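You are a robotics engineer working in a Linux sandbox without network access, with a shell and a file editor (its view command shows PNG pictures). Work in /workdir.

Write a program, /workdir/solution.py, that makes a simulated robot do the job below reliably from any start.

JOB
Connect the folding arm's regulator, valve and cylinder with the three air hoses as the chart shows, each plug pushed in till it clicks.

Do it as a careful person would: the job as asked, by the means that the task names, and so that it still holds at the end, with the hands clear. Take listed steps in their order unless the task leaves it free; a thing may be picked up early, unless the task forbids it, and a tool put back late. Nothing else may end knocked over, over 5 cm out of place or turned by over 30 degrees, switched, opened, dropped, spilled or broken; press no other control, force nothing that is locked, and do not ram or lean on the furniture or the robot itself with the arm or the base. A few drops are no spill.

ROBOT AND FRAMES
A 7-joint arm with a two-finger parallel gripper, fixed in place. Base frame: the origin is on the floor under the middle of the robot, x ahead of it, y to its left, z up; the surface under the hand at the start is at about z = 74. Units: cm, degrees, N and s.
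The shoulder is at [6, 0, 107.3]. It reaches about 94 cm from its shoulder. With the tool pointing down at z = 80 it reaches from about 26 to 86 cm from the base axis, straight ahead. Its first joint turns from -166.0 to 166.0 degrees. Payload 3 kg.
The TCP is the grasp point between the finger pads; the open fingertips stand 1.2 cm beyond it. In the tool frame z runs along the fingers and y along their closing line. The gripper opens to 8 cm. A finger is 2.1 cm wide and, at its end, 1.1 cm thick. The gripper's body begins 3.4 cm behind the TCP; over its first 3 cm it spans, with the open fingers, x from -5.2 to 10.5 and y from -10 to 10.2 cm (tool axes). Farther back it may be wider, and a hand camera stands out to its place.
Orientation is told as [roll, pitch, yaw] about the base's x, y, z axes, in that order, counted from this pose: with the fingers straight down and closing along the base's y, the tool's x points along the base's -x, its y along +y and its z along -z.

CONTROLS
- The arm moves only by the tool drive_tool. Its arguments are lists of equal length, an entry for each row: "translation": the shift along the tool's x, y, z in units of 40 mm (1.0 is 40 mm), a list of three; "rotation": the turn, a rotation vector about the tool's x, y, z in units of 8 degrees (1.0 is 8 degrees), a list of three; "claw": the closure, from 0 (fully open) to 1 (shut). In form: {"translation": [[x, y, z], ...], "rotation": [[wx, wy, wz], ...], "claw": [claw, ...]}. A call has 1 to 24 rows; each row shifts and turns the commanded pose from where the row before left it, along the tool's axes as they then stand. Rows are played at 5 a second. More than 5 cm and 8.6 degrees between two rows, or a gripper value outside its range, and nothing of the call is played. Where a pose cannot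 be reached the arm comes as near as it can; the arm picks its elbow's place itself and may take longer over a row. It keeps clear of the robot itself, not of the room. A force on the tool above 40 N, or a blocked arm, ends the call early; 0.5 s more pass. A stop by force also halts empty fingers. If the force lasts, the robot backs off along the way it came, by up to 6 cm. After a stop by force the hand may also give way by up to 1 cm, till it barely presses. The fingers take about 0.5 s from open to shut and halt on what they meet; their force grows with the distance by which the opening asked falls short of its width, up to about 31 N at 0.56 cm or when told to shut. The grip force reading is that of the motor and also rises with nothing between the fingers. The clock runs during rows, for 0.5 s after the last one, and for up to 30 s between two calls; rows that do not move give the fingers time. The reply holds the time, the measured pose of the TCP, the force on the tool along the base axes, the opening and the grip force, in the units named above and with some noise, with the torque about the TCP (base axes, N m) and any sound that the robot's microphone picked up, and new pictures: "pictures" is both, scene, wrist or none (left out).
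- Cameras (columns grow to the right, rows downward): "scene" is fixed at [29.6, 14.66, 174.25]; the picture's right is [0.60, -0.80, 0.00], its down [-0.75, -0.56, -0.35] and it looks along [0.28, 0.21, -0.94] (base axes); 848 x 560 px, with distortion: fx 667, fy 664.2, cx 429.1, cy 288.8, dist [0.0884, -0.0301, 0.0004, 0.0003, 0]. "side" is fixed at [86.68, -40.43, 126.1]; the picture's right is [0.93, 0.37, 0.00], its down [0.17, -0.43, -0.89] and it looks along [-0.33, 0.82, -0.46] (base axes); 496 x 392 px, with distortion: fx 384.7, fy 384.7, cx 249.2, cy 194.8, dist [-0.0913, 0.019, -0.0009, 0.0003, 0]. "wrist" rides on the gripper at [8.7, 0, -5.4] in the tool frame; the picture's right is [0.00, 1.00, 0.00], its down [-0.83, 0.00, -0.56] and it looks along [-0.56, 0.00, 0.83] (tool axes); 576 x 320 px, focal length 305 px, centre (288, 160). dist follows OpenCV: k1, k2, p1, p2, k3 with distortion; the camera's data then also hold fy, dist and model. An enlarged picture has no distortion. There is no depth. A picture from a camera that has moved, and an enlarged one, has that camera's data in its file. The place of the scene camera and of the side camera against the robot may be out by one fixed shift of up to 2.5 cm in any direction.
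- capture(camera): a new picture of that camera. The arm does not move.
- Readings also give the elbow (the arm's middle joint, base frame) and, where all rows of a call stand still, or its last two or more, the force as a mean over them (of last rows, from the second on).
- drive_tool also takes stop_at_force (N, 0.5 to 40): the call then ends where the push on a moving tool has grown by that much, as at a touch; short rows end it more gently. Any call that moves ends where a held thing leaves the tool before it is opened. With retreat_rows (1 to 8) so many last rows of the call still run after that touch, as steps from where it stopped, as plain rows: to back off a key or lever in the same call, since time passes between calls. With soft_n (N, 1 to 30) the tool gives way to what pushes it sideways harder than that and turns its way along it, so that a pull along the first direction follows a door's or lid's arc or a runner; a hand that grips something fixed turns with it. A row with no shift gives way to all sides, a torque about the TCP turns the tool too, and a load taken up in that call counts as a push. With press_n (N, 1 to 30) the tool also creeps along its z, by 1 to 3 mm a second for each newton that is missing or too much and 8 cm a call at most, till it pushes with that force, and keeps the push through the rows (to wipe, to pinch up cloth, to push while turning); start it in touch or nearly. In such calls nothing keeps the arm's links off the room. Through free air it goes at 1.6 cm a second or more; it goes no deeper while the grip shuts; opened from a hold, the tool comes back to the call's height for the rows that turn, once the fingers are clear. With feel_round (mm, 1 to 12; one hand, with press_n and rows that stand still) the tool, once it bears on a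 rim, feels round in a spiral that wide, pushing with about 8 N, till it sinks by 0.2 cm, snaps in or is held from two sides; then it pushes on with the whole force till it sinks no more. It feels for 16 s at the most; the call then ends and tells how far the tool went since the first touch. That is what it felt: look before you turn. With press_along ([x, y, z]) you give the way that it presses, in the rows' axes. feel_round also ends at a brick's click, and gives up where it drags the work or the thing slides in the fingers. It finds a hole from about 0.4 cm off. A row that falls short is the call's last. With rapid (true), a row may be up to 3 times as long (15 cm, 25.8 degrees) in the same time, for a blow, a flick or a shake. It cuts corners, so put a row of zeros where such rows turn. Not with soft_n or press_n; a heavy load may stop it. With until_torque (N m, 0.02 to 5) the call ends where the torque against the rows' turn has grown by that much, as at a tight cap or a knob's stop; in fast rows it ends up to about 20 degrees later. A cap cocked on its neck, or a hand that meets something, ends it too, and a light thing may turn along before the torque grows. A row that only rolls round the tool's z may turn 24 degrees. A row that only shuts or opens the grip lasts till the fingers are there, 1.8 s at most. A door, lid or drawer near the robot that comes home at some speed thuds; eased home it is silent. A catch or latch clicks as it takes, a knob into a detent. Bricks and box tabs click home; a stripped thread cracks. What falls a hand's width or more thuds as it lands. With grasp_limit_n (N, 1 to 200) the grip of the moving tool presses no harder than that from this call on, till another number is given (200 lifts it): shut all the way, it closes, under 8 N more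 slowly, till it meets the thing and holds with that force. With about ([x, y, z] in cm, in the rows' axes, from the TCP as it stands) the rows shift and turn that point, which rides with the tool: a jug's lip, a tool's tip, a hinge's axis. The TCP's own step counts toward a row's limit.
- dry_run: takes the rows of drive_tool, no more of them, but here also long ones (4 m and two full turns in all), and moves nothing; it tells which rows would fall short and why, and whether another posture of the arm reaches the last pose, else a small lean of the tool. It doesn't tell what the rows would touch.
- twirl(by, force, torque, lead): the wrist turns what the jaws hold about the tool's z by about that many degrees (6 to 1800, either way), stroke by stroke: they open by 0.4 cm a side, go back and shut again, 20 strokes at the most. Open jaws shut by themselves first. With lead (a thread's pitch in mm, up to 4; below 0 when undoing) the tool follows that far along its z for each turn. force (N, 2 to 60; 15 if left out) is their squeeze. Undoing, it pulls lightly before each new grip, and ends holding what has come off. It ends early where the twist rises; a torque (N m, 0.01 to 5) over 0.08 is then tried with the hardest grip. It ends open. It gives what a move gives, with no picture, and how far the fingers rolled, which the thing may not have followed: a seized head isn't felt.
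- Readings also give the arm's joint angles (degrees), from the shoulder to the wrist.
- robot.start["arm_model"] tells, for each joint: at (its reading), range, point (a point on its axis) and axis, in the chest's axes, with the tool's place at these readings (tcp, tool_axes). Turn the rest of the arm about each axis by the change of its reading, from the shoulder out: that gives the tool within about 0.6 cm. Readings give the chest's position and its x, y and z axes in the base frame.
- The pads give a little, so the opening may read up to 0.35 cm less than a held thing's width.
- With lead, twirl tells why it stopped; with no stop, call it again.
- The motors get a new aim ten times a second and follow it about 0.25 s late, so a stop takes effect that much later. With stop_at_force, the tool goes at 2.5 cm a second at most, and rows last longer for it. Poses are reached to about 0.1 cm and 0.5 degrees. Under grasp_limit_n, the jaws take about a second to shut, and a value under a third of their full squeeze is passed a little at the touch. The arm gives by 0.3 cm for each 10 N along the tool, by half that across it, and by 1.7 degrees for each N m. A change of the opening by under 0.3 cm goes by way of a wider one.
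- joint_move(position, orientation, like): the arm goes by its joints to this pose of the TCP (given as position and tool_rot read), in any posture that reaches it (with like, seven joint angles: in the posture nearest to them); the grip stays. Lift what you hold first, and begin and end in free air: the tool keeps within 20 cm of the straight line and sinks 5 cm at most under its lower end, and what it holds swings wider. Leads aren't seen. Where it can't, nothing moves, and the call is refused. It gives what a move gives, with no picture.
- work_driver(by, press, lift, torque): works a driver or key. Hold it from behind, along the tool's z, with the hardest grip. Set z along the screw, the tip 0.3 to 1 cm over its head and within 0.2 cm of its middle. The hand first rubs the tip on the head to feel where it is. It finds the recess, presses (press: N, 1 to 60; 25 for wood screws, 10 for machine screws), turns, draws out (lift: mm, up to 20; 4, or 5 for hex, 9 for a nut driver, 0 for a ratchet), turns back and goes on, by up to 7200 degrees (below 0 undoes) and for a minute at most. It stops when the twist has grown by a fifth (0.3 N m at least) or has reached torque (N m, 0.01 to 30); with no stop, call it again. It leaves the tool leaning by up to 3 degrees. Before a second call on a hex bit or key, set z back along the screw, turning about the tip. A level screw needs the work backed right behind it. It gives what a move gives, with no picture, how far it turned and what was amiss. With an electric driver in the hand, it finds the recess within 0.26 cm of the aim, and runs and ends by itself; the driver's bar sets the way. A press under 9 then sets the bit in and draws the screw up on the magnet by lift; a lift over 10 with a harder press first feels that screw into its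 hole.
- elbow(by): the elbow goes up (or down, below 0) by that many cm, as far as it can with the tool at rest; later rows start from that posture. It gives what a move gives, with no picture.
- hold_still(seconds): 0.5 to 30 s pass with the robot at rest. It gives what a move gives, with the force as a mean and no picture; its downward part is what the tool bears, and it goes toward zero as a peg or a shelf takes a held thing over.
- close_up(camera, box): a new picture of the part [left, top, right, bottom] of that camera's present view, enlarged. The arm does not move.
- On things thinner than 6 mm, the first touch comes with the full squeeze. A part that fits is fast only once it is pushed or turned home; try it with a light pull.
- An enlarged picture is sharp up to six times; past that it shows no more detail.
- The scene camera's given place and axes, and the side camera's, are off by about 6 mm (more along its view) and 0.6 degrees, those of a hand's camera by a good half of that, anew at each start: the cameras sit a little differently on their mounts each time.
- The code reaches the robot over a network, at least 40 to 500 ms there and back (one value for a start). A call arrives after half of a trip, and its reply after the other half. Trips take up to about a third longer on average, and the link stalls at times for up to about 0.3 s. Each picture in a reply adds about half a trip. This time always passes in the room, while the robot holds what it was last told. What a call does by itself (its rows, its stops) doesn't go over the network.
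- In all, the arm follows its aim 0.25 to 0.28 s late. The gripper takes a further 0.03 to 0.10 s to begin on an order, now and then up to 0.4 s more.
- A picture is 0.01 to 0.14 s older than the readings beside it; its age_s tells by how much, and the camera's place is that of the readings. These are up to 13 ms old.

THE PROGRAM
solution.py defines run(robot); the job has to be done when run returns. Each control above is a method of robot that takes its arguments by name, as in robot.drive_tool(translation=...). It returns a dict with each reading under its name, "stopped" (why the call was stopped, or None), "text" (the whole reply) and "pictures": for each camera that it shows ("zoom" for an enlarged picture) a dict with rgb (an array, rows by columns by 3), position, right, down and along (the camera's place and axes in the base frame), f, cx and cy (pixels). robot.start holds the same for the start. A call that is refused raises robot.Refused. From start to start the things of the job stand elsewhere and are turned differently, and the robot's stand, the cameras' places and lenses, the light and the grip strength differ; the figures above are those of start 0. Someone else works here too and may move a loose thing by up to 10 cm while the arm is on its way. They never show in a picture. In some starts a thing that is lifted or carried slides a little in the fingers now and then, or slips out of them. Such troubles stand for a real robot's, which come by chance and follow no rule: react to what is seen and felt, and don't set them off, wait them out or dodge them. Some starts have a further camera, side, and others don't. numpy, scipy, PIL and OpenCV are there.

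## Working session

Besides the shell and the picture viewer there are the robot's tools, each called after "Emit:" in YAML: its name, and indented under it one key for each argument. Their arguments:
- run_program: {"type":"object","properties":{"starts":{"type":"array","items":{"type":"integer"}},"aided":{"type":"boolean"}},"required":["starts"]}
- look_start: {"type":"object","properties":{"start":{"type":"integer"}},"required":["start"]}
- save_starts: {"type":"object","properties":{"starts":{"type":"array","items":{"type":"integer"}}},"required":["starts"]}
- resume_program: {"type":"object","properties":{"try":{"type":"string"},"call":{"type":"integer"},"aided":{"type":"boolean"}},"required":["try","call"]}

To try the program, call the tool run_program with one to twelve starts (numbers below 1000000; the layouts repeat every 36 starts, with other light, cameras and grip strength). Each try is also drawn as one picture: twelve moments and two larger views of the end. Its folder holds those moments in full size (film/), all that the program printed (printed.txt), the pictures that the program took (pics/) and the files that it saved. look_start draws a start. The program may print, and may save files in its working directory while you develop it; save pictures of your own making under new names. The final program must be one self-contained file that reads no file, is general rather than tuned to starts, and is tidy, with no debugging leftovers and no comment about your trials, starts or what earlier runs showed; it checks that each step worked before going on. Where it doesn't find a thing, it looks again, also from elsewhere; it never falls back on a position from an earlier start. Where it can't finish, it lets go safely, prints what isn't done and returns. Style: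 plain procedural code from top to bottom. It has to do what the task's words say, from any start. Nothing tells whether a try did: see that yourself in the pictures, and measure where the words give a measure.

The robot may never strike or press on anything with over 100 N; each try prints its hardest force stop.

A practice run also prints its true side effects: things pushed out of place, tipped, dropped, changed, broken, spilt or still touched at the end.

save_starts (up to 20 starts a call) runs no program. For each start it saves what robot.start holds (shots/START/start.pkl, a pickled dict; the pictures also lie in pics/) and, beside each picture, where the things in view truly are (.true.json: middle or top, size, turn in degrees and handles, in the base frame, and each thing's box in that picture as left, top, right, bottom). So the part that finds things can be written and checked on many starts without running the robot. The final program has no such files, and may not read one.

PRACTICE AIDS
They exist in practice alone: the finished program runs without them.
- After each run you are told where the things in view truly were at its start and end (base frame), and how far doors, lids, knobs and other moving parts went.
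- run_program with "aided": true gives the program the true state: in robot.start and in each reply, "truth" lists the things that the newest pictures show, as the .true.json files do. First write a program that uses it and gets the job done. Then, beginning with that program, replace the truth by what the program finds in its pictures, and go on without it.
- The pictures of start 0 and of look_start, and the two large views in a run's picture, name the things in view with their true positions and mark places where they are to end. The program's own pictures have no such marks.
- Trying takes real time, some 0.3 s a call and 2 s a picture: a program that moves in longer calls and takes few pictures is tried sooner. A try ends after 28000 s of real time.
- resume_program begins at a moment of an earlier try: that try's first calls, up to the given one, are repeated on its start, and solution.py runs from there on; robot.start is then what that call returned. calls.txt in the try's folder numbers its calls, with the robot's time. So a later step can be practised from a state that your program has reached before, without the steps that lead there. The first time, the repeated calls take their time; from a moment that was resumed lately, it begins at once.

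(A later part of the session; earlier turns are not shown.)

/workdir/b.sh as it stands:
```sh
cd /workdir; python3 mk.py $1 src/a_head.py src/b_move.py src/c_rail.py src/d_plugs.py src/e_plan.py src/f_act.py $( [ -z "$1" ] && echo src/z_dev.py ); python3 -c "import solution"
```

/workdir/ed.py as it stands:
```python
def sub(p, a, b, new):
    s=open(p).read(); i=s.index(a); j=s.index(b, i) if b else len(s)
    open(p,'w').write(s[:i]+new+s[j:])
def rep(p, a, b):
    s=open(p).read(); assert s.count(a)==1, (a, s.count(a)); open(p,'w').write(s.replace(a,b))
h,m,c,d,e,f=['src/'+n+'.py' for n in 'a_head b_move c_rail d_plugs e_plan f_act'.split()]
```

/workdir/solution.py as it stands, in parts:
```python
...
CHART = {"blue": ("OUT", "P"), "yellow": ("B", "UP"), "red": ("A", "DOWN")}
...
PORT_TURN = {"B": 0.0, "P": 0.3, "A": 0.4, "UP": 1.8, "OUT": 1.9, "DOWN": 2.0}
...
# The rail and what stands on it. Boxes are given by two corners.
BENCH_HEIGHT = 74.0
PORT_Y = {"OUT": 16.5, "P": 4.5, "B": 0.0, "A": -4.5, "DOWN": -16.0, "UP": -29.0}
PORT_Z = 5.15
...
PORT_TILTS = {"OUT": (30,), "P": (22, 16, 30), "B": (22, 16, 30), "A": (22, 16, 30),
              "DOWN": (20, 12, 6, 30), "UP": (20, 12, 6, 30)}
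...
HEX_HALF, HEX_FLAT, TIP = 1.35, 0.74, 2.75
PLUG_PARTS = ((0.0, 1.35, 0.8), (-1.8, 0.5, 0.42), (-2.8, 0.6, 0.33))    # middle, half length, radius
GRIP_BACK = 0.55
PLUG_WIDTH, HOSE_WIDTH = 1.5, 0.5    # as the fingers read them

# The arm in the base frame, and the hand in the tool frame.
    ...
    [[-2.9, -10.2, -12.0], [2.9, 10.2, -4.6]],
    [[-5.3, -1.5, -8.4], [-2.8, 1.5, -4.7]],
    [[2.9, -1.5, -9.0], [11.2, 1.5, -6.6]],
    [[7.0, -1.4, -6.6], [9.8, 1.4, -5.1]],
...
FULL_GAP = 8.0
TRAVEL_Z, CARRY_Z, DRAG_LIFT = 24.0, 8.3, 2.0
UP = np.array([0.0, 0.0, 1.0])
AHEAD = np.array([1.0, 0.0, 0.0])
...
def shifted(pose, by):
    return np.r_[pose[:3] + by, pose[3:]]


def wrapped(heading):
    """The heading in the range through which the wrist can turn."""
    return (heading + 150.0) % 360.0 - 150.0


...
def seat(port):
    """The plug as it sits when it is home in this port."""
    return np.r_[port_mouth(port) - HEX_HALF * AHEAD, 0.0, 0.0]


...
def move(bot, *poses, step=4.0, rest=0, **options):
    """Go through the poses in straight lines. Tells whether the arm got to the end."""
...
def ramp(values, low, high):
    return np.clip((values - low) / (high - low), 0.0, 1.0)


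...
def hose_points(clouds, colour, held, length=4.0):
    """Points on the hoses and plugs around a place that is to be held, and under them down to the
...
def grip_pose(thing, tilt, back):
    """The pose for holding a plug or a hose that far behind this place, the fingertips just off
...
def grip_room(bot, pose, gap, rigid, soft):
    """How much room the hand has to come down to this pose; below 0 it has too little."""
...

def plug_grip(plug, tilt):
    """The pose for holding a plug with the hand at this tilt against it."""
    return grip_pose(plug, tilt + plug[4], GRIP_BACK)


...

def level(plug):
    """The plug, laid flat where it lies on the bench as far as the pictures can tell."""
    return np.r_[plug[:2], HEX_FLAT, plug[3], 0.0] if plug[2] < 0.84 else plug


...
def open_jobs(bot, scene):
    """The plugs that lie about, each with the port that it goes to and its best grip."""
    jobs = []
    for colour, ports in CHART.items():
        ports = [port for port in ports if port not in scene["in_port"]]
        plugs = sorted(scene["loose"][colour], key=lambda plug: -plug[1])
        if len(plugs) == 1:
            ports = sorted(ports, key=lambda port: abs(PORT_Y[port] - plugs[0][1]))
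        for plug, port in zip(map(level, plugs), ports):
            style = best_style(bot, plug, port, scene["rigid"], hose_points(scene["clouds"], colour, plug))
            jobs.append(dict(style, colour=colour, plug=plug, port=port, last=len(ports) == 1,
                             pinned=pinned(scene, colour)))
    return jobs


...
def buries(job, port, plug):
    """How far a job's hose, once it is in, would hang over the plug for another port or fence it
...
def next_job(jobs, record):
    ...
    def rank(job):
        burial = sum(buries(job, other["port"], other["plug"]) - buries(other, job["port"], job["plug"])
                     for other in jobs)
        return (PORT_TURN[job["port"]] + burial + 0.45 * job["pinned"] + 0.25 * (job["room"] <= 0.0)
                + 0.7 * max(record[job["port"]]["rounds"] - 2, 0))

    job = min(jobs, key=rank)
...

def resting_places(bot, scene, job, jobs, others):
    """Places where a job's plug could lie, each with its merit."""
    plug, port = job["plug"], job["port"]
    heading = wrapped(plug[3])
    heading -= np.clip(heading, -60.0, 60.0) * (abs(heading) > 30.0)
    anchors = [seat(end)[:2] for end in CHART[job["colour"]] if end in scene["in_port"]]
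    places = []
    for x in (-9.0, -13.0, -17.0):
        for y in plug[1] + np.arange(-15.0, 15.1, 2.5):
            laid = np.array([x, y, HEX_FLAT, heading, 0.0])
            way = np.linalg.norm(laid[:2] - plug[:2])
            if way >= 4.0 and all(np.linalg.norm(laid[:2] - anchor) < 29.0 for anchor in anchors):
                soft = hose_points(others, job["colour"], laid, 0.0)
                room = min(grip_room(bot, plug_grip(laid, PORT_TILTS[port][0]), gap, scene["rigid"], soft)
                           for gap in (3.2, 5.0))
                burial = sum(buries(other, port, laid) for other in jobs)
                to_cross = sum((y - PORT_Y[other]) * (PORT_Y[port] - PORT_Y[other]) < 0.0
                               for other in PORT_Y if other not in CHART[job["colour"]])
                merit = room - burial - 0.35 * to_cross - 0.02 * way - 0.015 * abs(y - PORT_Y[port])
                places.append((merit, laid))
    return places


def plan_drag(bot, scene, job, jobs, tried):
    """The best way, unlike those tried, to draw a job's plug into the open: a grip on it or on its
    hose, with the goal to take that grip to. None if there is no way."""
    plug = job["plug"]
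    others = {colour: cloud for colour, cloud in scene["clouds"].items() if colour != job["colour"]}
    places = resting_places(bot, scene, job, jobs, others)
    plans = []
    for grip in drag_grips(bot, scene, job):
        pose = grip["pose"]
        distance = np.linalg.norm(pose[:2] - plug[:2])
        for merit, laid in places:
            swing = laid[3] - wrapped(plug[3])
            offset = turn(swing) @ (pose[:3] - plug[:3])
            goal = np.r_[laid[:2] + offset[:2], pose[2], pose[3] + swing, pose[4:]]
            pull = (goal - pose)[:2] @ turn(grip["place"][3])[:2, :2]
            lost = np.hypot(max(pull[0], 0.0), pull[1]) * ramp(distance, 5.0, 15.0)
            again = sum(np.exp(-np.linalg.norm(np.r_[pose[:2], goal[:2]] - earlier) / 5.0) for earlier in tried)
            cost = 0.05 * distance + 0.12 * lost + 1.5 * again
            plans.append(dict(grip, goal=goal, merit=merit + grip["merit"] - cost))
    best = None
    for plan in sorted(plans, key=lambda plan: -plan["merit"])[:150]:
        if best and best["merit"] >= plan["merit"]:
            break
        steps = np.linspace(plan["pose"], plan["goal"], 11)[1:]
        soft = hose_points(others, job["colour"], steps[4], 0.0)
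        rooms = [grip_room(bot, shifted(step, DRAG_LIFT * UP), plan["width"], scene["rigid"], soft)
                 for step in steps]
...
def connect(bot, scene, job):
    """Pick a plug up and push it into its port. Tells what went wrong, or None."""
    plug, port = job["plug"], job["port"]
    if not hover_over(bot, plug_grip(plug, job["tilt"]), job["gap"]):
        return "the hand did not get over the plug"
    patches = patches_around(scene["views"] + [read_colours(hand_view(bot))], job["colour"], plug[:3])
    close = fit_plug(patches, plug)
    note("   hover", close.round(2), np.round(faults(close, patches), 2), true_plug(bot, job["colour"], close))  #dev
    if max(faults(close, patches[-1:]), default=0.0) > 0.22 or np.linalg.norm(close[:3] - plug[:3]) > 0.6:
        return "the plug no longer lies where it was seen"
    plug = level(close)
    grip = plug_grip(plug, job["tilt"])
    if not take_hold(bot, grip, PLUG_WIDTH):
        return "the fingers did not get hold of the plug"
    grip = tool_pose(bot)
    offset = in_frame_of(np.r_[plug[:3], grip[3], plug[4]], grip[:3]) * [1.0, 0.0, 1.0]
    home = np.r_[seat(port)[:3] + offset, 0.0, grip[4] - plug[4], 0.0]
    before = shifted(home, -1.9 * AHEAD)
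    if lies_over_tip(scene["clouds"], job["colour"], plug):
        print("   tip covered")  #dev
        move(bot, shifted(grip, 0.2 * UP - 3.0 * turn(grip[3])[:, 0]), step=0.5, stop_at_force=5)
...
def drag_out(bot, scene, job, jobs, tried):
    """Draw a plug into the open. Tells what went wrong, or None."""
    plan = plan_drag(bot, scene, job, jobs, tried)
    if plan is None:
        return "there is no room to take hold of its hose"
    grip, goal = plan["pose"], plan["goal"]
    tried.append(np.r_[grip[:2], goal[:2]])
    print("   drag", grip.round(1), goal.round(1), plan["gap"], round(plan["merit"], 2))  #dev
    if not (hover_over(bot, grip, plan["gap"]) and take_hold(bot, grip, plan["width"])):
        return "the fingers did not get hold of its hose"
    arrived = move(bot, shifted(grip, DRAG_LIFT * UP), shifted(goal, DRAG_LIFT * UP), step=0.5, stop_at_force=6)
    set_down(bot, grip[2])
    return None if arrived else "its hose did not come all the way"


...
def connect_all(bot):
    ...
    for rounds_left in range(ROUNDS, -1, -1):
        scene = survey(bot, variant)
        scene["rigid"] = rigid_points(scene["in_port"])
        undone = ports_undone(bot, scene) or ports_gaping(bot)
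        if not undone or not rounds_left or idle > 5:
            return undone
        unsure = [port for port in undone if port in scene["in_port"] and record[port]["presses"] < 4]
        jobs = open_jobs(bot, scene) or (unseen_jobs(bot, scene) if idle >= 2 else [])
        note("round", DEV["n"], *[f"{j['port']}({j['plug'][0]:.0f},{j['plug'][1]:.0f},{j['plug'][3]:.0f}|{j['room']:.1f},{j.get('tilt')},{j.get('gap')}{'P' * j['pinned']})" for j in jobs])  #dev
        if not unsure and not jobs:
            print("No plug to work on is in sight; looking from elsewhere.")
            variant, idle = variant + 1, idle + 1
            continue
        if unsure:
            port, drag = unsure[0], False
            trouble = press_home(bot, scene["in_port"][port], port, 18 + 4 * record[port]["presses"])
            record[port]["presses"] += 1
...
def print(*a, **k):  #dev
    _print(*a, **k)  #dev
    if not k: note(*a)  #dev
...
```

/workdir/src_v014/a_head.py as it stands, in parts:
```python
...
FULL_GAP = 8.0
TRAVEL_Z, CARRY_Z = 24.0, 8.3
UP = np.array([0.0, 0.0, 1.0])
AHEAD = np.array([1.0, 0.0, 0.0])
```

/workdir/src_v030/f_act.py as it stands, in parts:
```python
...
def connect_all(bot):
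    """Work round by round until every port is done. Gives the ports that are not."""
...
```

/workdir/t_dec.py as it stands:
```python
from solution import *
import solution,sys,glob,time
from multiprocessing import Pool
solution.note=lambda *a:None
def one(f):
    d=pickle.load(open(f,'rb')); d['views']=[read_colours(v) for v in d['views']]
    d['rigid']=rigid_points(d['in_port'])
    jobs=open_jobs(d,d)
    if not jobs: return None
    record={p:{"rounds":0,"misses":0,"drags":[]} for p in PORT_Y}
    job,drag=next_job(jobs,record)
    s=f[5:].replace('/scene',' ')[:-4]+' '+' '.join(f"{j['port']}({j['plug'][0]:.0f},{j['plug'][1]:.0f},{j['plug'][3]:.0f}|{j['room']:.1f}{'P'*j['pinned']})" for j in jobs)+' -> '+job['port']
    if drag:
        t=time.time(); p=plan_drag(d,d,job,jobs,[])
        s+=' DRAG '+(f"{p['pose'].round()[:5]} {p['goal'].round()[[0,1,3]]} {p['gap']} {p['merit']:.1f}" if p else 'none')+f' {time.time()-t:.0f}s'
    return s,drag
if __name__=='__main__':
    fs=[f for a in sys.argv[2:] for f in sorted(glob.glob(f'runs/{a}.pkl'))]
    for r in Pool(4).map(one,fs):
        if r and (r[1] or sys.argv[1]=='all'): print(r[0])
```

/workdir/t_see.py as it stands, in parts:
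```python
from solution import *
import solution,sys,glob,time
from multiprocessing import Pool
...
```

```bash
cd /workdir; cat > _e.py <<'E'
from ed import *
rep(h,'''BENCH_HEIGHT = 74.0
''','''BENCH_HEIGHT, BENCH_EDGE = 74.0, -30.0
''')
rep(h,'''    [[-5.3, -1.5, -8.4], [-2.8, 1.5, -4.7]],
''','''    [[-4.1, -7.0, -8.4], [-1.9, 7.0, -3.9]],
    [[-4.8, -7.0, -8.4], [-2.8, 7.0, -4.7]],
    [[-5.3, -1.5, -8.4], [-2.8, 1.5, -4.7]],
''')
rep(h,"GRIP_BACK = 0.55\n","GRIP_BACK = 0.55\nSKEW = 18.0    # so far the shutting fingers can turn a plug into line with them\n")
sub(e,"def plug_grip","def level(",'''def plug_grip(plug, tilt, skew=0.0):
    """The pose for holding a plug with the hand at this tilt and skew against it."""
    return grip_pose(plug + [0.0, 0.0, 0.0, skew, 0.0], tilt + plug[4], GRIP_BACK)


def best_style(bot, plug, port, rigid, soft):
    """The best tilt, skew and opening to take a plug with for this port, and the room that they leave."""
    styles = []
    for rank, tilt in enumerate(PORT_TILTS[port]):
        for skew, gap in ((0.0, 3.2), (0.0, 2.4), (SKEW, 3.2), (-SKEW, 3.2)):
            room = grip_room(bot, plug_grip(plug, tilt, skew), gap, rigid, soft) - 0.2 * bool(skew)
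            merit = room + (room > 0.0) - 0.1 * rank + 0.3 * gap - 0.6 * bool(skew)
            styles.append((merit, {"tilt": tilt, "skew": skew, "gap": gap, "room": room}))
    return max(styles, key=lambda entry: entry[0])[1]


''')
rep(e,'''        if len(plugs) == 1:
            ports = sorted(ports, key=lambda port: abs(PORT_Y[port] - plugs[0][1]))
''','''        if len(plugs) == 1 and plugs[0][1] < scene["clouds"][colour][:, 1].mean():
            ports.reverse()
''')
rep(e,'''        return (PORT_TURN[job["port"]] + burial + 0.45 * job["pinned"] + 0.25 * (job["room"] <= 0.0)
                + 0.7 * max(record[job["port"]]["rounds"] - 2, 0))
''','''        at_edge = 1.0 - ramp(job["plug"][0] - BENCH_EDGE, 2.0, 5.0)
        return (PORT_TURN[job["port"]] + burial + 0.45 * job["pinned"] + 0.25 * (job["room"] <= 0.0)
                + 0.7 * max(record[job["port"]]["rounds"] - 2, 0) - 3.0 * at_edge)
''')
sub(e,"def resting_places","def plan_drag",'''def resting_places(bot, scene, job, jobs, others):
    """Places where a job's plug could lie, each with its merit. There the plug has swung toward the
    rail, by the side of its hose on which the place is."""
    plug, port = job["plug"], job["port"]
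    anchors = [seat(end)[:2] for end in CHART[job["colour"]] if end in scene["in_port"]]
    places = []
    for x in (-9.0, -13.0, -17.0):
        for y in plug[1] + np.arange(-15.0, 15.1, 2.5):
            lowest = -120.0 if y > scene["clouds"][job["colour"]][:, 1].mean() else -240.0
            heading = (plug[3] - lowest) % 360.0 + lowest
            heading -= np.clip(heading, -60.0, 60.0) * (abs(heading) > 30.0)
            laid = np.array([x, y, HEX_FLAT, heading, 0.0])
            way = np.linalg.norm(laid[:2] - plug[:2])
            if way >= 4.0 and all(np.linalg.norm(laid[:2] - anchor) < 29.0 for anchor in anchors):
                soft = hose_points(others, job["colour"], laid, 0.0)
                room = min(grip_room(bot, plug_grip(laid, PORT_TILTS[port][0]), gap, scene["rigid"], soft)
                           for gap in (3.2, 5.0))
                burial = sum(buries(other, port, laid) for other in jobs)
                to_cross = sum((y - PORT_Y[other]) * (PORT_Y[port] - PORT_Y[other]) < 0.0
                               for other in PORT_Y if other not in CHART[job["colour"]])
                merit = room - burial - 0.35 * to_cross - 0.02 * way - 0.015 * abs(y - PORT_Y[port])
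                if job.get("unseen"):
                    merit = -0.1 * abs(way - 15.0)
                places.append((merit - 0.03 * max(plug[0] - x, 0.0), laid))
    return places


''')
rep(e,'''            swing = laid[3] - wrapped(plug[3])
''','''            swing = (laid[3] - plug[3] + 180.0) % 360.0 - 180.0
''')
rep(e,'''            again = sum(np.exp(-np.linalg.norm(np.r_[pose[:2], goal[:2]] - earlier) / 5.0) for earlier in tried)
            cost = 0.05 * distance + 0.12 * lost + 1.5 * again
''','''            again = sum(1.5 * np.exp(-np.linalg.norm(np.r_[pose[:2], goal[:2]] - earlier) / 5.0)
                        + 0.7 * (np.linalg.norm(pose[:2] - earlier[:2]) < 1.0) for earlier in tried)
            cost = 0.05 * distance + 0.12 * lost + again
''')
rep(f,'''plug_grip(plug, job["tilt"]), job["gap"])''','''plug_grip(plug, job["tilt"], job["skew"]), job["gap"])''')
rep(f,'''    grip = plug_grip(plug, job["tilt"])
''','''    grip = plug_grip(plug, job["tilt"], job["skew"])
''')
rep(f,'''    arrived = move(bot, shifted(grip, DRAG_LIFT * UP), shifted(goal, DRAG_LIFT * UP), step=0.5, stop_at_force=6)
''','''    lift = (HAUL_LIFT if job.get("unseen") else DRAG_LIFT) * UP
    arrived = move(bot, shifted(grip, lift), shifted(goal, lift), step=0.5, stop_at_force=6)
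''')
rep(h,"TRAVEL_Z, CARRY_Z, DRAG_LIFT = 24.0, 8.3, 2.0\n","TRAVEL_Z, CARRY_Z = 24.0, 8.3\nDRAG_LIFT, HAUL_LIFT = 2.0, 8.0    # for a plug on the bench, and for one that may hang over its edge\n")
rep(f,"{j.get('tilt')},{j.get('gap')}","{j.get('tilt')},{j.get('skew')},{j.get('gap')}")
E
python3 _e.py; sh b.sh; sed -i "s/{j\['room'\]:.1f}{'P'/{j['room']:.1f},{j['tilt']}{'S%+.0f'%j['skew'] if j['skew'] else ''}{'P'/" t_dec.py; sed -i 's/Pool(4)/Pool(2)/' t_dec.py t_see.py
mkdir -p /tmp/old && cp t_dec.py /tmp/old/ && (cd /tmp/old; cp /workdir/solution_v030.py solution.py; sed -i "s/{'S%+.0f'%j\['skew'\] if j\['skew'\] else ''}//; s/import solution,sys/import pickle,solution,sys/" t_dec.py; ln -sfn /workdir/runs runs; python3 t_dec.py all '02[78]_*/scene*' '031_*/scene*' > /tmp/dec_old.txt)
python3 t_dec.py all '02[78]_*/scene*' '031_*/scene*' > /tmp/dec_new.txt
cat > t_cmp.py <<'E'
import re
o={l[:l.index('(')].rsplit(' ',1)[0]:l.strip() for l in open('/tmp/dec_old.txt')}
for l in open('/tmp/dec_new.txt'):
    k=l[:l.index('(')].rsplit(' ',1)[0]; l=l.strip()
    def key(s):
        port=s.split('-> ')[1].split()[0]
        st=re.search(r'(?:^| )'+port+r'\([^|]*\|([^)]*)\)',s).group(1)
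        rest=re.sub(r' -?[\d.]+ \d+s$','',s.split('-> ')[1])
        return rest+' '+(st.split(',')[1] if 'DRAG' not in s else '')
    if key(l)!=key(o[k]): print(l[:l.index('->')][:200],'\n     OLD',key(o[k]),'\n     NEW',key(l))
E
python3 t_cmp.py
```

```text
Still running in the background as job /tmp/bash_jobs.1000/015fc177c44b (pid 6585).
```

```bash
cat /tmp/bash_jobs.1000/015fc177c44b/stdout /tmp/bash_jobs.1000/015fc177c44b/stderr | cut -c1-230
```

```text
027_start40 04 OUT(-5,28,15|0.6,30) UP(-7,-19,-7|0.6,20) DOWN(-27,-32,-81|0.6,20)  
     OLD UP 20 
     NEW UP DRAG [ -7. -19.   1.  -7.   5.] [ -9. -24.  -7.] 2.4 
027_start40 05 OUT(-5,28,15|0.6,30) DOWN(-27,-32,-81|0.6,20)  
     OLD OUT 30 
     NEW DOWN 20
027_start46 05 OUT(-0,28,12|0.4,30S-18) DOWN(-10,-34,-43|0.6,20)  
     OLD DOWN 20 
     NEW OUT 30S-18
027_start46 06 OUT(-0,28,12|0.4,30S-18)  
     OLD OUT DRAG [-4. 27.  1.  8.  5.] [-13.  17.   8.] 1.6  
     NEW OUT 30S-18
028_start49 06 OUT(-1,29,12|0.4,30S-18) DOWN(-14,-34,-52|0.6,20)  
     OLD DOWN 20 
     NEW OUT 30S-18
028_start49 07 OUT(-1,29,12|0.4,30S-18)  
     OLD OUT DRAG [-4. 28.  2. 14. 25.] [-13.  18.  14.] 1.6  
     NEW OUT 30S-18
028_start50 06 OUT(-12,25,19|0.3,30S+18) DOWN(-9,-32,-36|-0.5,20)  
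     OLD OUT DRAG [-12.  25.   1.  19.   5.] [-9. 15. 19.] 2.4  
     NEW OUT 30S+18
028_start56 01 OUT(-5,15,-37|0.6,30) P(-17,-1,-37|-0.2,22) B(-7,7,4|0.6,22) UP(-6,-13,6|0.6,20) A(-15,-14,-4|-0.9,22) DOWN(-16,-34,-4|0.6,20)  
     OLD P DRAG [-21.   2.   2. -36. -15.] [-22.  12.   2.] 1.6  
     NEW P DRAG [-21.   2.   2. -36. -15.] [-18.  12.   2.] 1.6 
031_start105 01 OUT(-16,28,31|0.6,30P) P(-6,12,35|0.6,30P) B(-5,3,-44|0.6,30) UP(-16,-13,-43|0.6,20) A(-15,-22,5|0.6,22) DOWN(-13,-42,5|0.6,20)  
     OLD B 22 
     NEW B 30
031_start105 04 OUT(-16,26,35|0.6,30) P(-9,9,36|0.4,22S-18) UP(-17,-17,-32|0.6,20) DOWN(-13,-35,-50|0.6,20)  
     OLD P DRAG [-12.   7.   2.  36.   5.] [-17.   9.   0.] 1.6  
     NEW P 22S-18
031_start30 02 P(-8,17,-40|0.6,22) UP(-14,-18,-20|0.6,20) A(-18,-25,21|0.6,22)  
     OLD UP 20 
     NEW P 22
031_start30 03 P(-8,17,-39|0.6,22) A(-18,-25,21|0.6,22) DOWN(-11,-43,26|0.6,20)  
     OLD A 22 
     NEW P 22
031_start30 04 P(-8,17,-39|0.6,22) A(-18,-25,22|0.6,22) DOWN(-11,-43,26|0.6,20)  
     OLD A 22 
     NEW P 22
031_start30 05 P(-8,17,-39|0.6,22) DOWN(-12,-35,-47|0.6,20)  
     OLD OUT 30 
     NEW P 22
031_start33 01 OUT(-16,27,33|0.6,30) P(-5,12,36|0.4,22S-18) B(-5,3,-44|0.6,30) UP(-16,-13,-43|0.6,20) A(-15,-22,5|0.6,22) DOWN(-13,-42,7|0.6,20)  
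     OLD B 22 
     NEW B 30
031_start33 02 OUT(-16,27,32|0.6,30) P(-6,12,36|0.4,22S-18) B(-5,3,-44|0.6,30) UP(-16,-13,-43|0.6,20) A(-15,-22,5|0.6,22)  
     OLD B 22 
     NEW B 30
031_start33 03 OUT(-16,27,45|0.6,30P) P(-4,5,22|-9.0,22P) UP(-17,-18,-31|0.6,20) A(-15,-22,5|0.6,22)  
     OLD P DRAG [-7.  4.  3. 24.  5.] [-13.   6.  24.] 1.6  
     NEW A 22
031_start33 04 OUT(-16,26,38|0.6,30) P(-9,9,36|0.4,22S-18) UP(-17,-18,-33|0.6,20) A(-15,-22,5|0.6,22)  
     OLD P DRAG [-12.   6.   2.  33.   5.] [-17.   9.  -3.] 1.6  
     NEW P 22S-18
031_start33 05 OUT(-21,21,11|0.4,30S-18) P(-18,11,37|0.6,22) UP(-30,-13,-69|-0.4,6) A(-15,-22,5|0.6,22)  
     OLD P 22 
     NEW UP DRAG [-30. -13.   2. -69. -15.] [-17. -18.  -9.] 2.4 
031_start33 06 OUT(-22,25,55|0.6,30) A(-15,-22,5|0.6,22)  
     OLD OUT 30 
     NEW A 22
031_start33 07 A(-15,-22,5|0.6,22)  
     OLD DOWN 20 
     NEW A 22
031_start33 18 UP(-28,-25,199|-1.6,6S+18)  
     OLD UP DRAG [-28. -25.   1.  19.   5.] [-17. -22. -41.] 2.4  
     NEW UP DRAG [-28. -25.   1.  19.   5.] [-17. -22.  79.] 2.4 
031_start33 19 UP(-25,-22,186|0.4,20S-18)  
     OLD UP DRAG [-25. -22.   1.   6.   5.] [-17. -22. -54.] 2.4  
     NEW UP 20S-18
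031_start33 20 UP(-14,-28,186|0.4,12S-18)  
     OLD UP DRAG [-14. -28.   1.   6.   5.] [-13. -23. -54.] 2.4  
     NEW UP 12S-18
031_start69 01 OUT(-16,28,30|0.6,30) P(-6,12,34|0.6,30) B(-5,3,-44|0.3,30) UP(-16,-13,-44|0.6,20) A(-15,-22,4|0.6,22) DOWN(-13,-42,4|0.6,20)  
     OLD B 22 
     NEW B 30
031_start69 02 OUT(-16,27,29|0.6,30) P(-6,12,35|0.6,30) B(-5,3,-41|0.6,30) UP(-16,-13,-43|0.6,20) A(-15,-22,4|0.6,22) DOWN(-13,-42,4|0.6,20)  
     OLD B 22 
     NEW B 30
031_start69 03 OUT(-16,28,30|0.6,30) P(-6,11,33|0.6,22) B(-5,3,-41|0.6,30) UP(-16,-13,-43|0.6,20) A(-15,-22,5|0.6,22) DOWN(-13,-42,4|0.6,20)  
     OLD B 22 
     NEW B 30
031_start69 04 OUT(-16,28,31|0.6,30P) P(-6,11,33|0.6,22P) B(-5,3,-41|0.6,30) UP(-16,-13,-44|0.6,20) A(-15,-22,5|0.6,22)  
     OLD B 22 
     NEW B 30
031_start69 05 OUT(-16,28,31|0.6,30P) P(-5,11,34|0.5,22P) B(-5,3,-41|0.6,30) UP(-16,-13,-43|0.6,20) A(-15,-22,5|0.6,22)  
     OLD B 22 
     NEW B 30
031_start69 06 OUT(-16,28,31|0.6,30) P(-6,11,33|0.5,22) B(-5,3,-41|0.6,30) UP(-16,-13,-43|0.6,20) A(-15,-22,5|0.6,22)  
     OLD B 22 
     NEW B 30
031_start69 07 OUT(-16,28,30|0.6,30) P(-6,11,34|0.6,22) B(-5,3,-41|0.6,30) UP(-16,-13,-43|0.6,20) A(-15,-22,4|0.6,22) DOWN(-13,-42,5|0.6,20)  
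     OLD B 22 
     NEW B 30
031_start69 08 OUT(-16,28,29|0.6,30) P(-6,11,33|0.6,22) B(-5,3,-41|0.6,30) UP(-16,-13,-43|0.6,20) DOWN(-13,-35,-50|0.6,20)  
     OLD B 22 
     NEW B 30
031_start69 09 OUT(-17,23,51|0.6,30) P(-6,2,42|-9.0,22) B(-3,2,26|-9.0,22) DOWN(-13,-33,-47|0.6,20)  
     OLD B DRAG [-15.  -6.   2.  54.  25.] [-25. -18.  54.] 1.6  
     NEW B DRAG [-17. -12.   3. -86.  25.] [-23. -17. -86.] 1.6 
```

```bash
cd /workdir; python3 - <<'E'
from ed import *
rep(e,'BENCH_EDGE, 2.0, 5.0)','BENCH_EDGE, 1.5, 3.0)')
E
sh b.sh
```

```text
(no output)
```

Emit:
run_program:
  starts: [33,69,105,141,30,46,49,50]
  aided: true

```text
start 33: the program ran to its end; ended at 574 s after 234 calls; force stops 0; side effects: none; picture: runs/032_start33/film.png
truly, at the start (base frame, cm): blue air hose middle [29.2, 43.1, 74.5]; blue hose plug middle [22.6, 56.7, 74.7], turned -15.0 degrees; blue hose plug middle [41.1, 53.1, 74.8], turned -11.0 degrees; red air hose middle [58.7, 6.9, 74.4]; red hose plug middle [58.8, 22.5, 74.7], turned -40.0 degrees; red hose plug middle [74.1, 9.6, 74.7], turned -40.0 degrees; yellow air hose middle [37.8, 36.8, 74.6]; yellow hose plug middle [47.9, 47.4, 74.7], turned -89.0 degrees; yellow hose plug middle [51.5, 27.7, 74.7], turned -88.0 degrees
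truly, at the end (base frame, cm): blue air hose middle [40.3, 44.8, 76.9]; blue hose plug middle [40.9, 59.3, 79.2], turned -45.0 degrees; blue hose plug middle [49.5, 50.8, 79.2], turned -44.0 degrees; red air hose middle [51.1, 31.9, 77.3]; red hose plug middle [55.8, 44.5, 79.2], turned -45.0 degrees; red hose plug middle [63.9, 36.3, 79.2], turned -45.0 degrees; yellow air hose middle [54.8, 31.0, 77.4]; yellow hose plug middle [52.6, 47.7, 79.2], turned -45.0 degrees; yellow hose plug middle [73.1, 27.2, 79.2], turned -46.0 degrees; hose chart middle [82.5, 59.7, 87.3], turned -45.0 degrees
B: its plug is pushed home
A: its plug is pushed home
   drag [-7.2  4.1  3.5 25.6  5.   0. ] [-12.5   6.6   3.5  25.6   5.    0. ] 1.6 0.64
P: its plug is drawn into the open
   feel [-0.73 -0.01 -0.4   0.29 -0.84 -0.1 ]  it sank and bears agai
   stop: 2: the force on the tool changed by [-2.9  4.5  5.7  0.2 21.4  0.1] goal [-3.1  4.5  6.   0.  22.1  0. ]
   feel [-0.1   0.01  0.01 -0.01 -3.34 -0.3 ] snap it sank and bears agai
P: its plug is pushed home
UP: its plug is pushed home
OUT: its plug is pushed home
DOWN: its plug is pushed home
OUT 0.01 P 0.01 B 0.0 A 0.0 DOWN 0.0 UP 0.0
All six plugs have clicked and sit in their ports.

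start 69: the program ran to its end; ended at 567 s after 235 calls; force stops 0; side effects: none; picture: runs/032_start69/film.png
truly, at the start (base frame, cm): blue air hose middle [29.2, 43.1, 74.5]; blue hose plug middle [22.6, 56.7, 74.7], turned -15.0 degrees; blue hose plug middle [41.1, 53.1, 74.8], turned -11.0 degrees; red air hose middle [58.7, 6.9, 74.4]; red hose plug middle [58.8, 22.5, 74.7], turned -40.0 degrees; red hose plug middle [74.1, 9.6, 74.7], turned -40.0 degrees; yellow air hose middle [37.8, 36.8, 74.6]; yellow hose plug middle [47.9, 47.4, 74.7], turned -89.0 degrees; yellow hose plug middle [51.5, 27.7, 74.7], turned -88.0 degrees
truly, at the end (base frame, cm): blue air hose middle [40.3, 44.8, 76.8]; blue hose plug middle [40.9, 59.3, 79.2], turned -45.0 degrees; blue hose plug middle [49.5, 50.8, 79.2], turned -43.0 degrees; red air hose middle [51.1, 31.9, 77.1]; red hose plug middle [55.8, 44.5, 79.2], turned -45.0 degrees; red hose plug middle [63.9, 36.3, 79.1], turned -45.0 degrees; yellow air hose middle [54.8, 31.0, 77.3]; yellow hose plug middle [52.6, 47.7, 79.2], turned -45.0 degrees; yellow hose plug middle [73.1, 27.2, 79.2], turned -46.0 degrees; hose chart middle [82.5, 59.7, 87.3], turned -45.0 degrees
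B: its plug is pushed home
A: its plug is pushed home
   drag [-7.2  4.   3.1 24.1  5.   0. ] [-12.5   6.5   3.1  24.1   5.    0. ] 1.6 0.64
P: its plug is drawn into the open
P: its plug is pushed home
UP: its plug is pushed home
OUT: its plug is pushed home
DOWN: its plug is pushed home
OUT 0.03 P 0.01 B 0.02 A 0.0 DOWN 0.0 UP 0.0
All six plugs have clicked and sit in their ports.

start 105: the program ran to its end; ended at 657 s after 263 calls; force stops 0; side effects: none; picture: runs/032_start105/film.png
truly, at the start (base frame, cm): blue air hose middle [29.2, 43.1, 74.5]; blue hose plug middle [22.6, 56.7, 74.7], turned -15.0 degrees; blue hose plug middle [41.1, 53.0, 74.8], turned -11.0 degrees; red air hose middle [58.7, 6.9, 74.4]; red hose plug middle [58.8, 22.5, 74.7], turned -40.0 degrees; red hose plug middle [74.1, 9.6, 74.7], turned -40.0 degrees; yellow air hose middle [37.8, 36.8, 74.6]; yellow hose plug middle [47.9, 47.4, 74.7], turned -89.0 degrees; yellow hose plug middle [51.5, 27.7, 74.7], turned -88.0 degrees
truly, at the end (base frame, cm): blue air hose middle [40.2, 44.8, 76.8]; blue hose plug middle [41.0, 59.3, 79.2], turned -45.0 degrees; blue hose plug middle [49.5, 50.8, 79.2], turned -44.0 degrees; red air hose middle [51.1, 31.9, 77.2]; red hose plug middle [55.8, 44.5, 79.2], turned -45.0 degrees; red hose plug middle [63.9, 36.3, 79.2], turned -45.0 degrees; yellow air hose middle [54.8, 31.1, 77.4]; yellow hose plug middle [52.6, 47.7, 79.2], turned -45.0 degrees; yellow hose plug middle [73.1, 27.2, 79.2], turned -46.0 degrees; hose chart middle [82.5, 59.7, 87.3], turned -45.0 degrees
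B: its plug is pushed home
A: its plug is pushed home
   drag [-7.2  4.   3.3 25.2  5.   0. ] [-12.5   6.5   3.3  25.2   5.    0. ] 1.6 0.64
P: its plug is drawn into the open
   stop: 2: the force on the tool changed by [-2.5  4.5  5.9  0.1 22.2 -0.1] goal [-2.8  4.5  6.1  0.  22.3  0. ]
   feel [-0.3  -0.03 -0.1   0.54 -0.2  -0.2 ] snap it sank and bears agai
P: its plug is pushed home
UP: its plug is pushed home
OUT: its plug is pushed home
DOWN: its plug is pushed home
OUT 0.01 P 0.1 B 0.0 A 0.0 DOWN 0.0 UP 0.0
P: its plug is pushed home
OUT 0.01 P 0.0 B 0.0 A 0.0 DOWN 0.0 UP 0.0
All six plugs have clicked and sit in their ports.

start 141: the program ran to its end; ended at 632 s after 233 calls; force stops 0; side effects: none; picture: runs/032_start141/film.png
truly, at the start (base frame, cm): blue air hose middle [29.2, 43.1, 74.5]; blue hose plug middle [22.6, 56.7, 74.7], turned -15.0 degrees; blue hose plug middle [41.1, 53.1, 74.8], turned -11.0 degrees; red air hose middle [58.7, 6.9, 74.4]; red hose plug middle [58.8, 22.5, 74.7], turned -40.0 degrees; red hose plug middle [74.1, 9.6, 74.7], turned -40.0 degrees; yellow air hose middle [37.8, 36.8, 74.6]; yellow hose plug middle [47.9, 47.4, 74.7], turned -89.0 degrees; yellow hose plug middle [51.5, 27.7, 74.7], turned -88.0 degrees
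truly, at the end (base frame, cm): blue air hose middle [40.2, 44.8, 76.8]; blue hose plug middle [40.9, 59.3, 79.2], turned -45.0 degrees; blue hose plug middle [49.4, 50.7, 79.2], turned -43.0 degrees; red air hose middle [51.1, 31.9, 77.2]; red hose plug middle [55.8, 44.5, 79.2], turned -45.0 degrees; red hose plug middle [63.9, 36.3, 79.2], turned -45.0 degrees; yellow air hose middle [54.8, 31.1, 77.4]; yellow hose plug middle [52.6, 47.7, 79.2], turned -45.0 degrees; yellow hose plug middle [73.1, 27.2, 79.2], turned -46.0 degrees; hose chart middle [82.5, 59.7, 87.3], turned -45.0 degrees
B: its plug is pushed home
A: its plug is pushed home
   drag [-7.3  4.   3.5 25.1  5.   0. ] [-12.5   6.5   3.5  25.1   5.    0. ] 1.6 0.64
P: its plug is drawn into the open
   feel [-0.2  -0.01 -0.05  0.   -0.19  1.3 ] snap it sank and bears agai
P: its plug is pushed home
UP: its plug is pushed home
OUT: its plug is pushed home
DOWN: its plug is pushed home
OUT 0.01 P 0.06 B 0.0 A 0.0 DOWN 0.0 UP 0.0
All six plugs have clicked and sit in their ports.

start 30: the program ran to its end; ended at 777 s after 281 calls; force stops 0; side effects: none; picture: runs/032_start30/film.png
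truly, at the start (base frame, cm): blue air hose middle [34.1, 60.3, 74.4]; blue hose plug middle [45.1, 71.3, 74.7], turned -85.0 degrees; blue hose plug middle [46.9, 51.4, 74.7], turned -85.0 degrees; red air hose middle [73.0, -0.2, 74.4]; red hose plug middle [68.7, 14.8, 74.7], turned -24.0 degrees; red hose plug middle [87.0, 6.7, 74.7], turned -24.0 degrees; yellow air hose middle [49.1, 30.5, 74.4]; yellow hose plug middle [57.6, 43.6, 74.7], turned -73.0 degrees; yellow hose plug middle [63.5, 24.5, 74.7], turned -73.0 degrees
truly, at the end (base frame, cm): blue air hose middle [47.3, 42.9, 76.7]; blue hose plug middle [51.5, 55.8, 79.2], turned -45.0 degrees; blue hose plug middle [60.0, 47.3, 79.2], turned -45.0 degrees; red air hose middle [61.8, 28.4, 76.7]; red hose plug middle [66.4, 40.9, 79.2], turned -45.0 degrees; red hose plug middle [74.5, 32.8, 79.1], turned -45.0 degrees; yellow air hose middle [66.2, 26.5, 76.9]; yellow hose plug middle [63.2, 44.1, 79.2], turned -45.0 degrees; yellow hose plug middle [83.7, 23.6, 79.2], turned -45.0 degrees; hose chart middle [94.0, 54.1, 87.3], turned -45.0 degrees
B: its plug is pushed home
   stop: 4: the held thing left the tool; th [ -8.2  17.3   7.6 -40.2  22.    0. ] goal [-3.9  4.5  6.   0.  22.   0. ]
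P: the plug slipped out of the fingers
   stop: 3: the held thing left the tool; th [ -7.8  16.8   5.9 -40.8  21.8   0.1] goal [-3.8  4.5  6.1  0.  21.8  0. ]
P: the plug slipped out of the fingers
   drag [ -7.7  16.3   1.5 -40.5   5.    0. ] [-9.  11.3  1.5  0.   5.   0. ] 2.4 0.89
P: its plug is drawn into the open
A: its plug is pushed home
   feel [ 0.11  0.06  0.08  0.34 -0.7  -0.1 ] snap it sank and bears agai
P: its plug is pushed home
UP: its plug is pushed home
OUT: its plug is pushed home
DOWN: its plug is pushed home
OUT 0.02 P 0.01 B 0.0 A 0.0 DOWN 0.0 UP 0.0
All six plugs have clicked and sit in their ports.

start 46: the program ran to its end; ended at 500 s after 211 calls; force stops 0; side effects: none; picture: runs/032_start46/film.png
truly, at the start (base frame, cm): blue air hose middle [33.5, 48.7, 74.4]; blue hose plug middle [43.9, 60.3, 74.7], turned -81.0 degrees; blue hose plug middle [46.9, 40.5, 74.7], turned -81.0 degrees; red air hose middle [76.1, -3.4, 74.4]; red hose plug middle [74.4, 12.1, 74.7], turned -34.0 degrees; red hose plug middle [91.1, 1.0, 74.7], turned -34.0 degrees; yellow air hose middle [53.7, 15.8, 74.4]; yellow hose plug middle [47.3, 30.0, 74.7], turned -16.0 degrees; yellow hose plug middle [66.5, 24.6, 74.7], turned -16.0 degrees
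truly, at the end (base frame, cm): blue air hose middle [47.3, 35.8, 76.7]; blue hose plug middle [51.6, 48.7, 79.2], turned -45.0 degrees; blue hose plug middle [60.0, 40.2, 79.2], turned -45.0 degrees; red air hose middle [61.9, 21.2, 76.8]; red hose plug middle [66.4, 33.8, 79.2], turned -45.0 degrees; red hose plug middle [74.5, 25.7, 79.2], turned -44.0 degrees; yellow air hose middle [66.1, 19.5, 76.9]; yellow hose plug middle [63.2, 37.0, 79.2], turned -45.0 degrees; yellow hose plug middle [83.7, 16.5, 79.1], turned -46.0 degrees; hose chart middle [96.8, 39.5, 87.3], turned -34.0 degrees
B: its plug is pushed home
A: its plug is pushed home
P: its plug is pushed home
UP: its plug is pushed home
OUT: its plug is pushed home
DOWN: its plug is pushed home
OUT 0.01 P -0.01 B 0.0 A 0.0 DOWN 0.0 UP 0.01
All six plugs have clicked and sit in their ports.

start 49: the program ran to its end; ended at 573 s after 222 calls; force stops 0; side effects: none; picture: runs/032_start49/film.png
truly, at the start (base frame, cm): blue air hose middle [28.9, 62.3, 74.4]; blue hose plug middle [39.7, 73.5, 74.7], turned -84.0 degrees; blue hose plug middle [41.9, 53.6, 74.7], turned -84.0 degrees; red air hose middle [67.4, 12.9, 74.4]; red hose plug middle [76.0, 25.5, 74.7], turned -76.0 degrees; red hose plug middle [81.8, 6.9, 74.7], turned -73.0 degrees; yellow air hose middle [56.9, 28.6, 74.4]; yellow hose plug middle [53.2, 40.9, 74.7], turned -31.0 degrees; yellow hose plug middle [66.9, 39.4, 74.7], turned -4.0 degrees
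truly, at the end (base frame, cm): blue air hose middle [43.8, 46.4, 76.7]; blue hose plug middle [48.0, 59.3, 79.1], turned -46.0 degrees; blue hose plug middle [56.5, 50.8, 79.2], turned -45.0 degrees; red air hose middle [58.4, 31.8, 76.8]; red hose plug middle [62.9, 44.5, 79.2], turned -45.0 degrees; red hose plug middle [71.0, 36.3, 79.2], turned -46.0 degrees; yellow air hose middle [62.6, 30.1, 76.9]; yellow hose plug middle [59.7, 47.6, 79.2], turned -45.0 degrees; yellow hose plug middle [80.2, 27.2, 79.2], turned -45.0 degrees; hose chart middle [83.1, 55.5, 87.3], turned -46.0 degrees
B: its plug is pushed home
A: its plug is pushed home
P: its plug is pushed home
   drag [ -6.  -14.    1.7  34.1  25.    0. ] [-14.  -21.    1.7  -2.8  25.    0. ] 1.6 0.32
UP: its plug is drawn into the open
UP: its plug is pushed home
OUT: its plug is pushed home
   feel [ 0.   -0.05  0.25 -0.28 -3.    0.4 ] snap it sank and bears agai
DOWN: its plug is pushed home
OUT 0.02 P -0.0 B 0.0 A 0.0 DOWN 0.0 UP 0.0
All six plugs have clicked and sit in their ports.

start 50: the program ran to its end; ended at 563 s after 226 calls; force stops 0; side effects: none; picture: runs/032_start50/film.png
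truly, at the start (base frame, cm): blue air hose middle [25.2, 29.1, 74.2]; blue hose plug middle [34.6, 41.5, 74.7], turned -77.0 degrees; blue hose plug middle [39.2, 22.1, 74.7], turned -76.0 degrees; red air hose middle [71.0, -7.4, 74.4]; red hose plug middle [64.0, 6.5, 74.7], turned -13.0 degrees; red hose plug middle [83.5, 2.0, 74.7], turned -13.0 degrees; yellow air hose middle [46.4, 18.1, 74.4]; yellow hose plug middle [55.2, 32.3, 74.7], turned -77.0 degrees; yellow hose plug middle [59.7, 12.8, 74.7], turned -77.0 degrees
truly, at the end (base frame, cm): blue air hose middle [43.6, 32.5, 76.9]; blue hose plug middle [48.0, 45.2, 79.2], turned -46.0 degrees; blue hose plug middle [56.5, 36.7, 79.2], turned -45.0 degrees; red air hose middle [58.5, 17.4, 77.0]; red hose plug middle [62.9, 30.3, 79.2], turned -45.0 degrees; red hose plug middle [71.0, 22.2, 79.2], turned -45.0 degrees; yellow air hose middle [63.4, 15.4, 76.6]; yellow hose plug middle [59.7, 33.5, 79.2], turned -45.0 degrees; yellow hose plug middle [80.2, 13.0, 79.1], turned -46.0 degrees; hose chart middle [95.8, 35.8, 87.3], turned -45.0 degrees
B: its plug is pushed home
   feel [ 0.   -0.11  0.15  0.42 -1.8   0.9 ] snap it sank and bears agai
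A: its plug is pushed home
   drag [-23.7   6.7   1.6 -29.5 -15.    0. ] [-13.    4.2   1.6 -29.5 -15.    0. ] 2.4 0.93
P: its plug is drawn into the open
P: its plug is pushed home
UP: its plug is pushed home
   feel [-0.37 -0.05  0.44 -0.68 -2.4   2.1 ] snap it sank and bears agai
OUT: its plug is pushed home
DOWN: its plug is pushed home
OUT -0.0 P -0.0 B 0.0 A 0.01 DOWN 0.0 UP 0.0
All six plugs have clicked and sit in their ports.
```

```bash
cd /workdir; cat resume.txt resume_do.py; grep -E 'survey (5|6|9) ' runs/031_start33/notes.txt; for k in 5 6 9; do t=$(grep -E "survey $k " runs/031_start33/notes.txt | awk '{print $5}'); grep " $t s" runs/031_start33/calls.txt; done; for s in 33 69 105 141 49 50; do grep -A14 -E 'round.*(P|OUT)\([^)]*,(18|-18)\.0' runs/032_start$s/notes.txt | grep -E 'round|hover|down|gap|push' | cut -c1-150; done
```

```text
018_start23
bot["clicked"] = {"B", "P", "A", "UP", "OUT"}
print(connect_all(bot))
^ survey 5 t 293.0 [45.3, 23.2, 2.0, 86.5, -0.8, 70.0, -87.8]
^ survey 6 t 375.7 [42.4, 23.3, 5.7, 86.1, -2.1, 70.7, -86.5]
^ survey 9 t 598.5 [58.4, 23.7, -13.8, 86.2, 5.6, 70.8, -91.3]
126 293.0 s drive_tool
155 375.7 s drive_tool
236 598.5 s drive_tool
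round 1 OUT(-16,27,32|0.6,30,0.0,3.2) P(-5,12,36|0.4,22,-18.0,3.2) B(-5,3,-43|0.6,30,0.0,3.2) UP(-16,-13,-43|0.6,20,0.0,3.2) A(-15,-22,5|0.6,22,0.0,3.
   hover [ -4.78   3.26   0.73 -43.64  -1.81] [0.08 0.05 0.06 0.11 0.06] [ -4.74   3.25   0.65 -44.01   0.  ]
   down [ 0.02 -0.01 -0.04 -0.46 -0.2   0.3 ]
   gap 1.55
   push [ 0.07 -0.03  0.06 -0.01 -0.3  -0.1 ] snap
B: its plug is pushed home
round 4 OUT(-16,26,39|0.6,30,0.0,3.2) P(-9,9,40|0.4,22,-18.0,3.2) UP(-17,-17,-32|0.6,20,0.0,3.2) DOWN(-13,-35,-50|0.6,20,0.0,3.2)
   hover [ -8.54   9.23   0.93  39.47 -10.44] [0.14 0.16 0.09 0.11 0.11] [ -8.57   9.2    0.95  39.99 -11.  ]
   down [ 0.02 -0.1   0.04  0.13  0.24 -0.  ]
   gap 1.38
   push [-1.53  0.02 -0.05 -0.11 -0.54  0.1 ] 
round 4 OUT(-16,26,35|0.6,30,0.0,3.2) P(-9,9,35|0.4,22,-18.0,3.2) UP(-17,-17,-32|0.6,20,0.0,3.2) DOWN(-13,-35,-50|0.6,20,0.0,3.2)
   hover [ -8.59   8.84   0.97  34.59 -12.17] [0.19 0.16 0.12 0.12 0.09] [ -8.59   8.88   0.99  36.99 -11.  ]
   down [ 0.01 -0.07 -0.04  0.2   0.27  0.1 ]
   gap 1.37
   push [-0.13  0.03 -0.15  0.09 -0.67 -0.1 ] snap
round 4 OUT(-16,26,37|0.6,30,0.0,3.2) P(-8,9,37|0.4,22,-18.0,3.2) UP(-17,-17,-32|0.6,20,0.0,3.2) DOWN(-13,-35,-50|0.6,20,0.0,3.2)
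   hover [ -8.28   9.07   0.93  36.98 -10.4 ] [0.12 0.06 0.05 0.07 0.08] [ -8.17   9.04   0.96  38.04 -10.  ]
   down [-0.04 -0.01 -0.01  0.16  0.2  -0.2 ]
   gap 1.35
   push [-0.39 -0.04 -0.17  0.04 -0.4  -0.2 ] 
round 4 OUT(-16,26,36|0.6,30,0.0,3.2) P(-8,9,37|0.4,22,-18.0,3.2) UP(-17,-18,-33|0.6,20,0.0,3.2) DOWN(-13,-35,-51|0.6,20,0.0,3.2)
   hover [ -8.38   9.15   0.99  37.3  -12.89] [0.14 0.09 0.07 0.07 0.08] [ -8.24   9.13   1.    39.   -11.  ]
   down [ 0.07  0.09  0.05 -0.09  0.09  0.1 ]
   gap 1.43
   push [-0.6   0.   -0.09 -0.1  -0.49 -0.1 ] 
round 4 OUT(-1,29,14|0.4,30,-18.0,3.2) UP(-2,-11,37|-9.0,20,0.0,3.2) DOWN(-14,-36,-55|0.6,20,0.0,3.2)
   down [-0.04 -0.06 -0.06  0.28  0.2   0.1 ]
   gap 0.54
round 5 OUT(-1,29,13|0.4,30,-18.0,3.2) UP(-9,-22,-12|0.6,20,0.0,3.2) DOWN(-14,-35,-53|0.6,20,0.0,3.2)
   hover [ -8.55 -21.59   0.7  -12.36  -0.59] [0.11 0.09 0.09 0.08 0.06] [ -8.55 -21.62   0.7  -11.98   0.  ]
   down [-0.05 -0.05 -0.08 -0.03  0.1   0.  ]
   gap 1.57
   push [ 0.07 -0.03  0.07  0.02  0.1   0.1 ] snap
round 6 OUT(-1,29,14|0.4,30,-18.0,3.2) DOWN(-14,-35,-53|0.6,20,0.0,3.2)
   hover [-0.54 29.09  0.71 13.06 -0.82] [0.1  0.07 0.09 0.1  0.07] [-0.44 29.    0.7  13.02  0.  ]
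   down [ 0.02 -0.02  0.05 -0.14  0.1  -0.1 ]
   gap 1.53
   push [-0.28 -0.01 -0.01  0.12 -0.4  -0.3 ] snap
OUT: its plug is pushed home
round 5 OUT(-12,25,18|0.4,30,18.0,3.2) UP(-15,-18,-27|0.6,20,0.0,3.2) DOWN(-8,-34,-37|0.6,20,0.0,3.2)
   hover [-14.95 -17.96   0.67 -26.6   -0.  ] [0.09 0.1  0.06 0.08 0.06] [-14.98 -17.98   0.67 -26.98   0.  ]
   down [-0.04  0.06  0.05  0.02 -0.3  -0.1 ]
   gap 1.55
   push [ 0.15 -0.02  0.   -0.08  0.2   0.1 ] snap
UP: its plug is pushed home
round 6 OUT(-12,25,18|0.4,30,18.0,3.2) DOWN(-9,-33,-35|0.6,20,0.0,3.2)
   hover [-11.56  24.94   0.69  17.47  -0.41] [0.09 0.1  0.1  0.11 0.08] [-11.55  24.94   0.67  16.02   0.  ]
   down [ 0.03  0.05 -0.04 -0.04  0.   -0.1 ]
   gap 1.53
   push [-1.02 -0.01  0.03 -0.18 -0.3   0.1 ] 
```

```bash
cd /workdir; echo 031_start33 > resume.txt; cat > resume_do.py <<'E'
bot["clicked"] = {"B", "P", "A", "DOWN", "OUT"} if robot.start["time"] > 500 else {"B"}
print(connect_all(bot))
E
```

```text
(no output)
```

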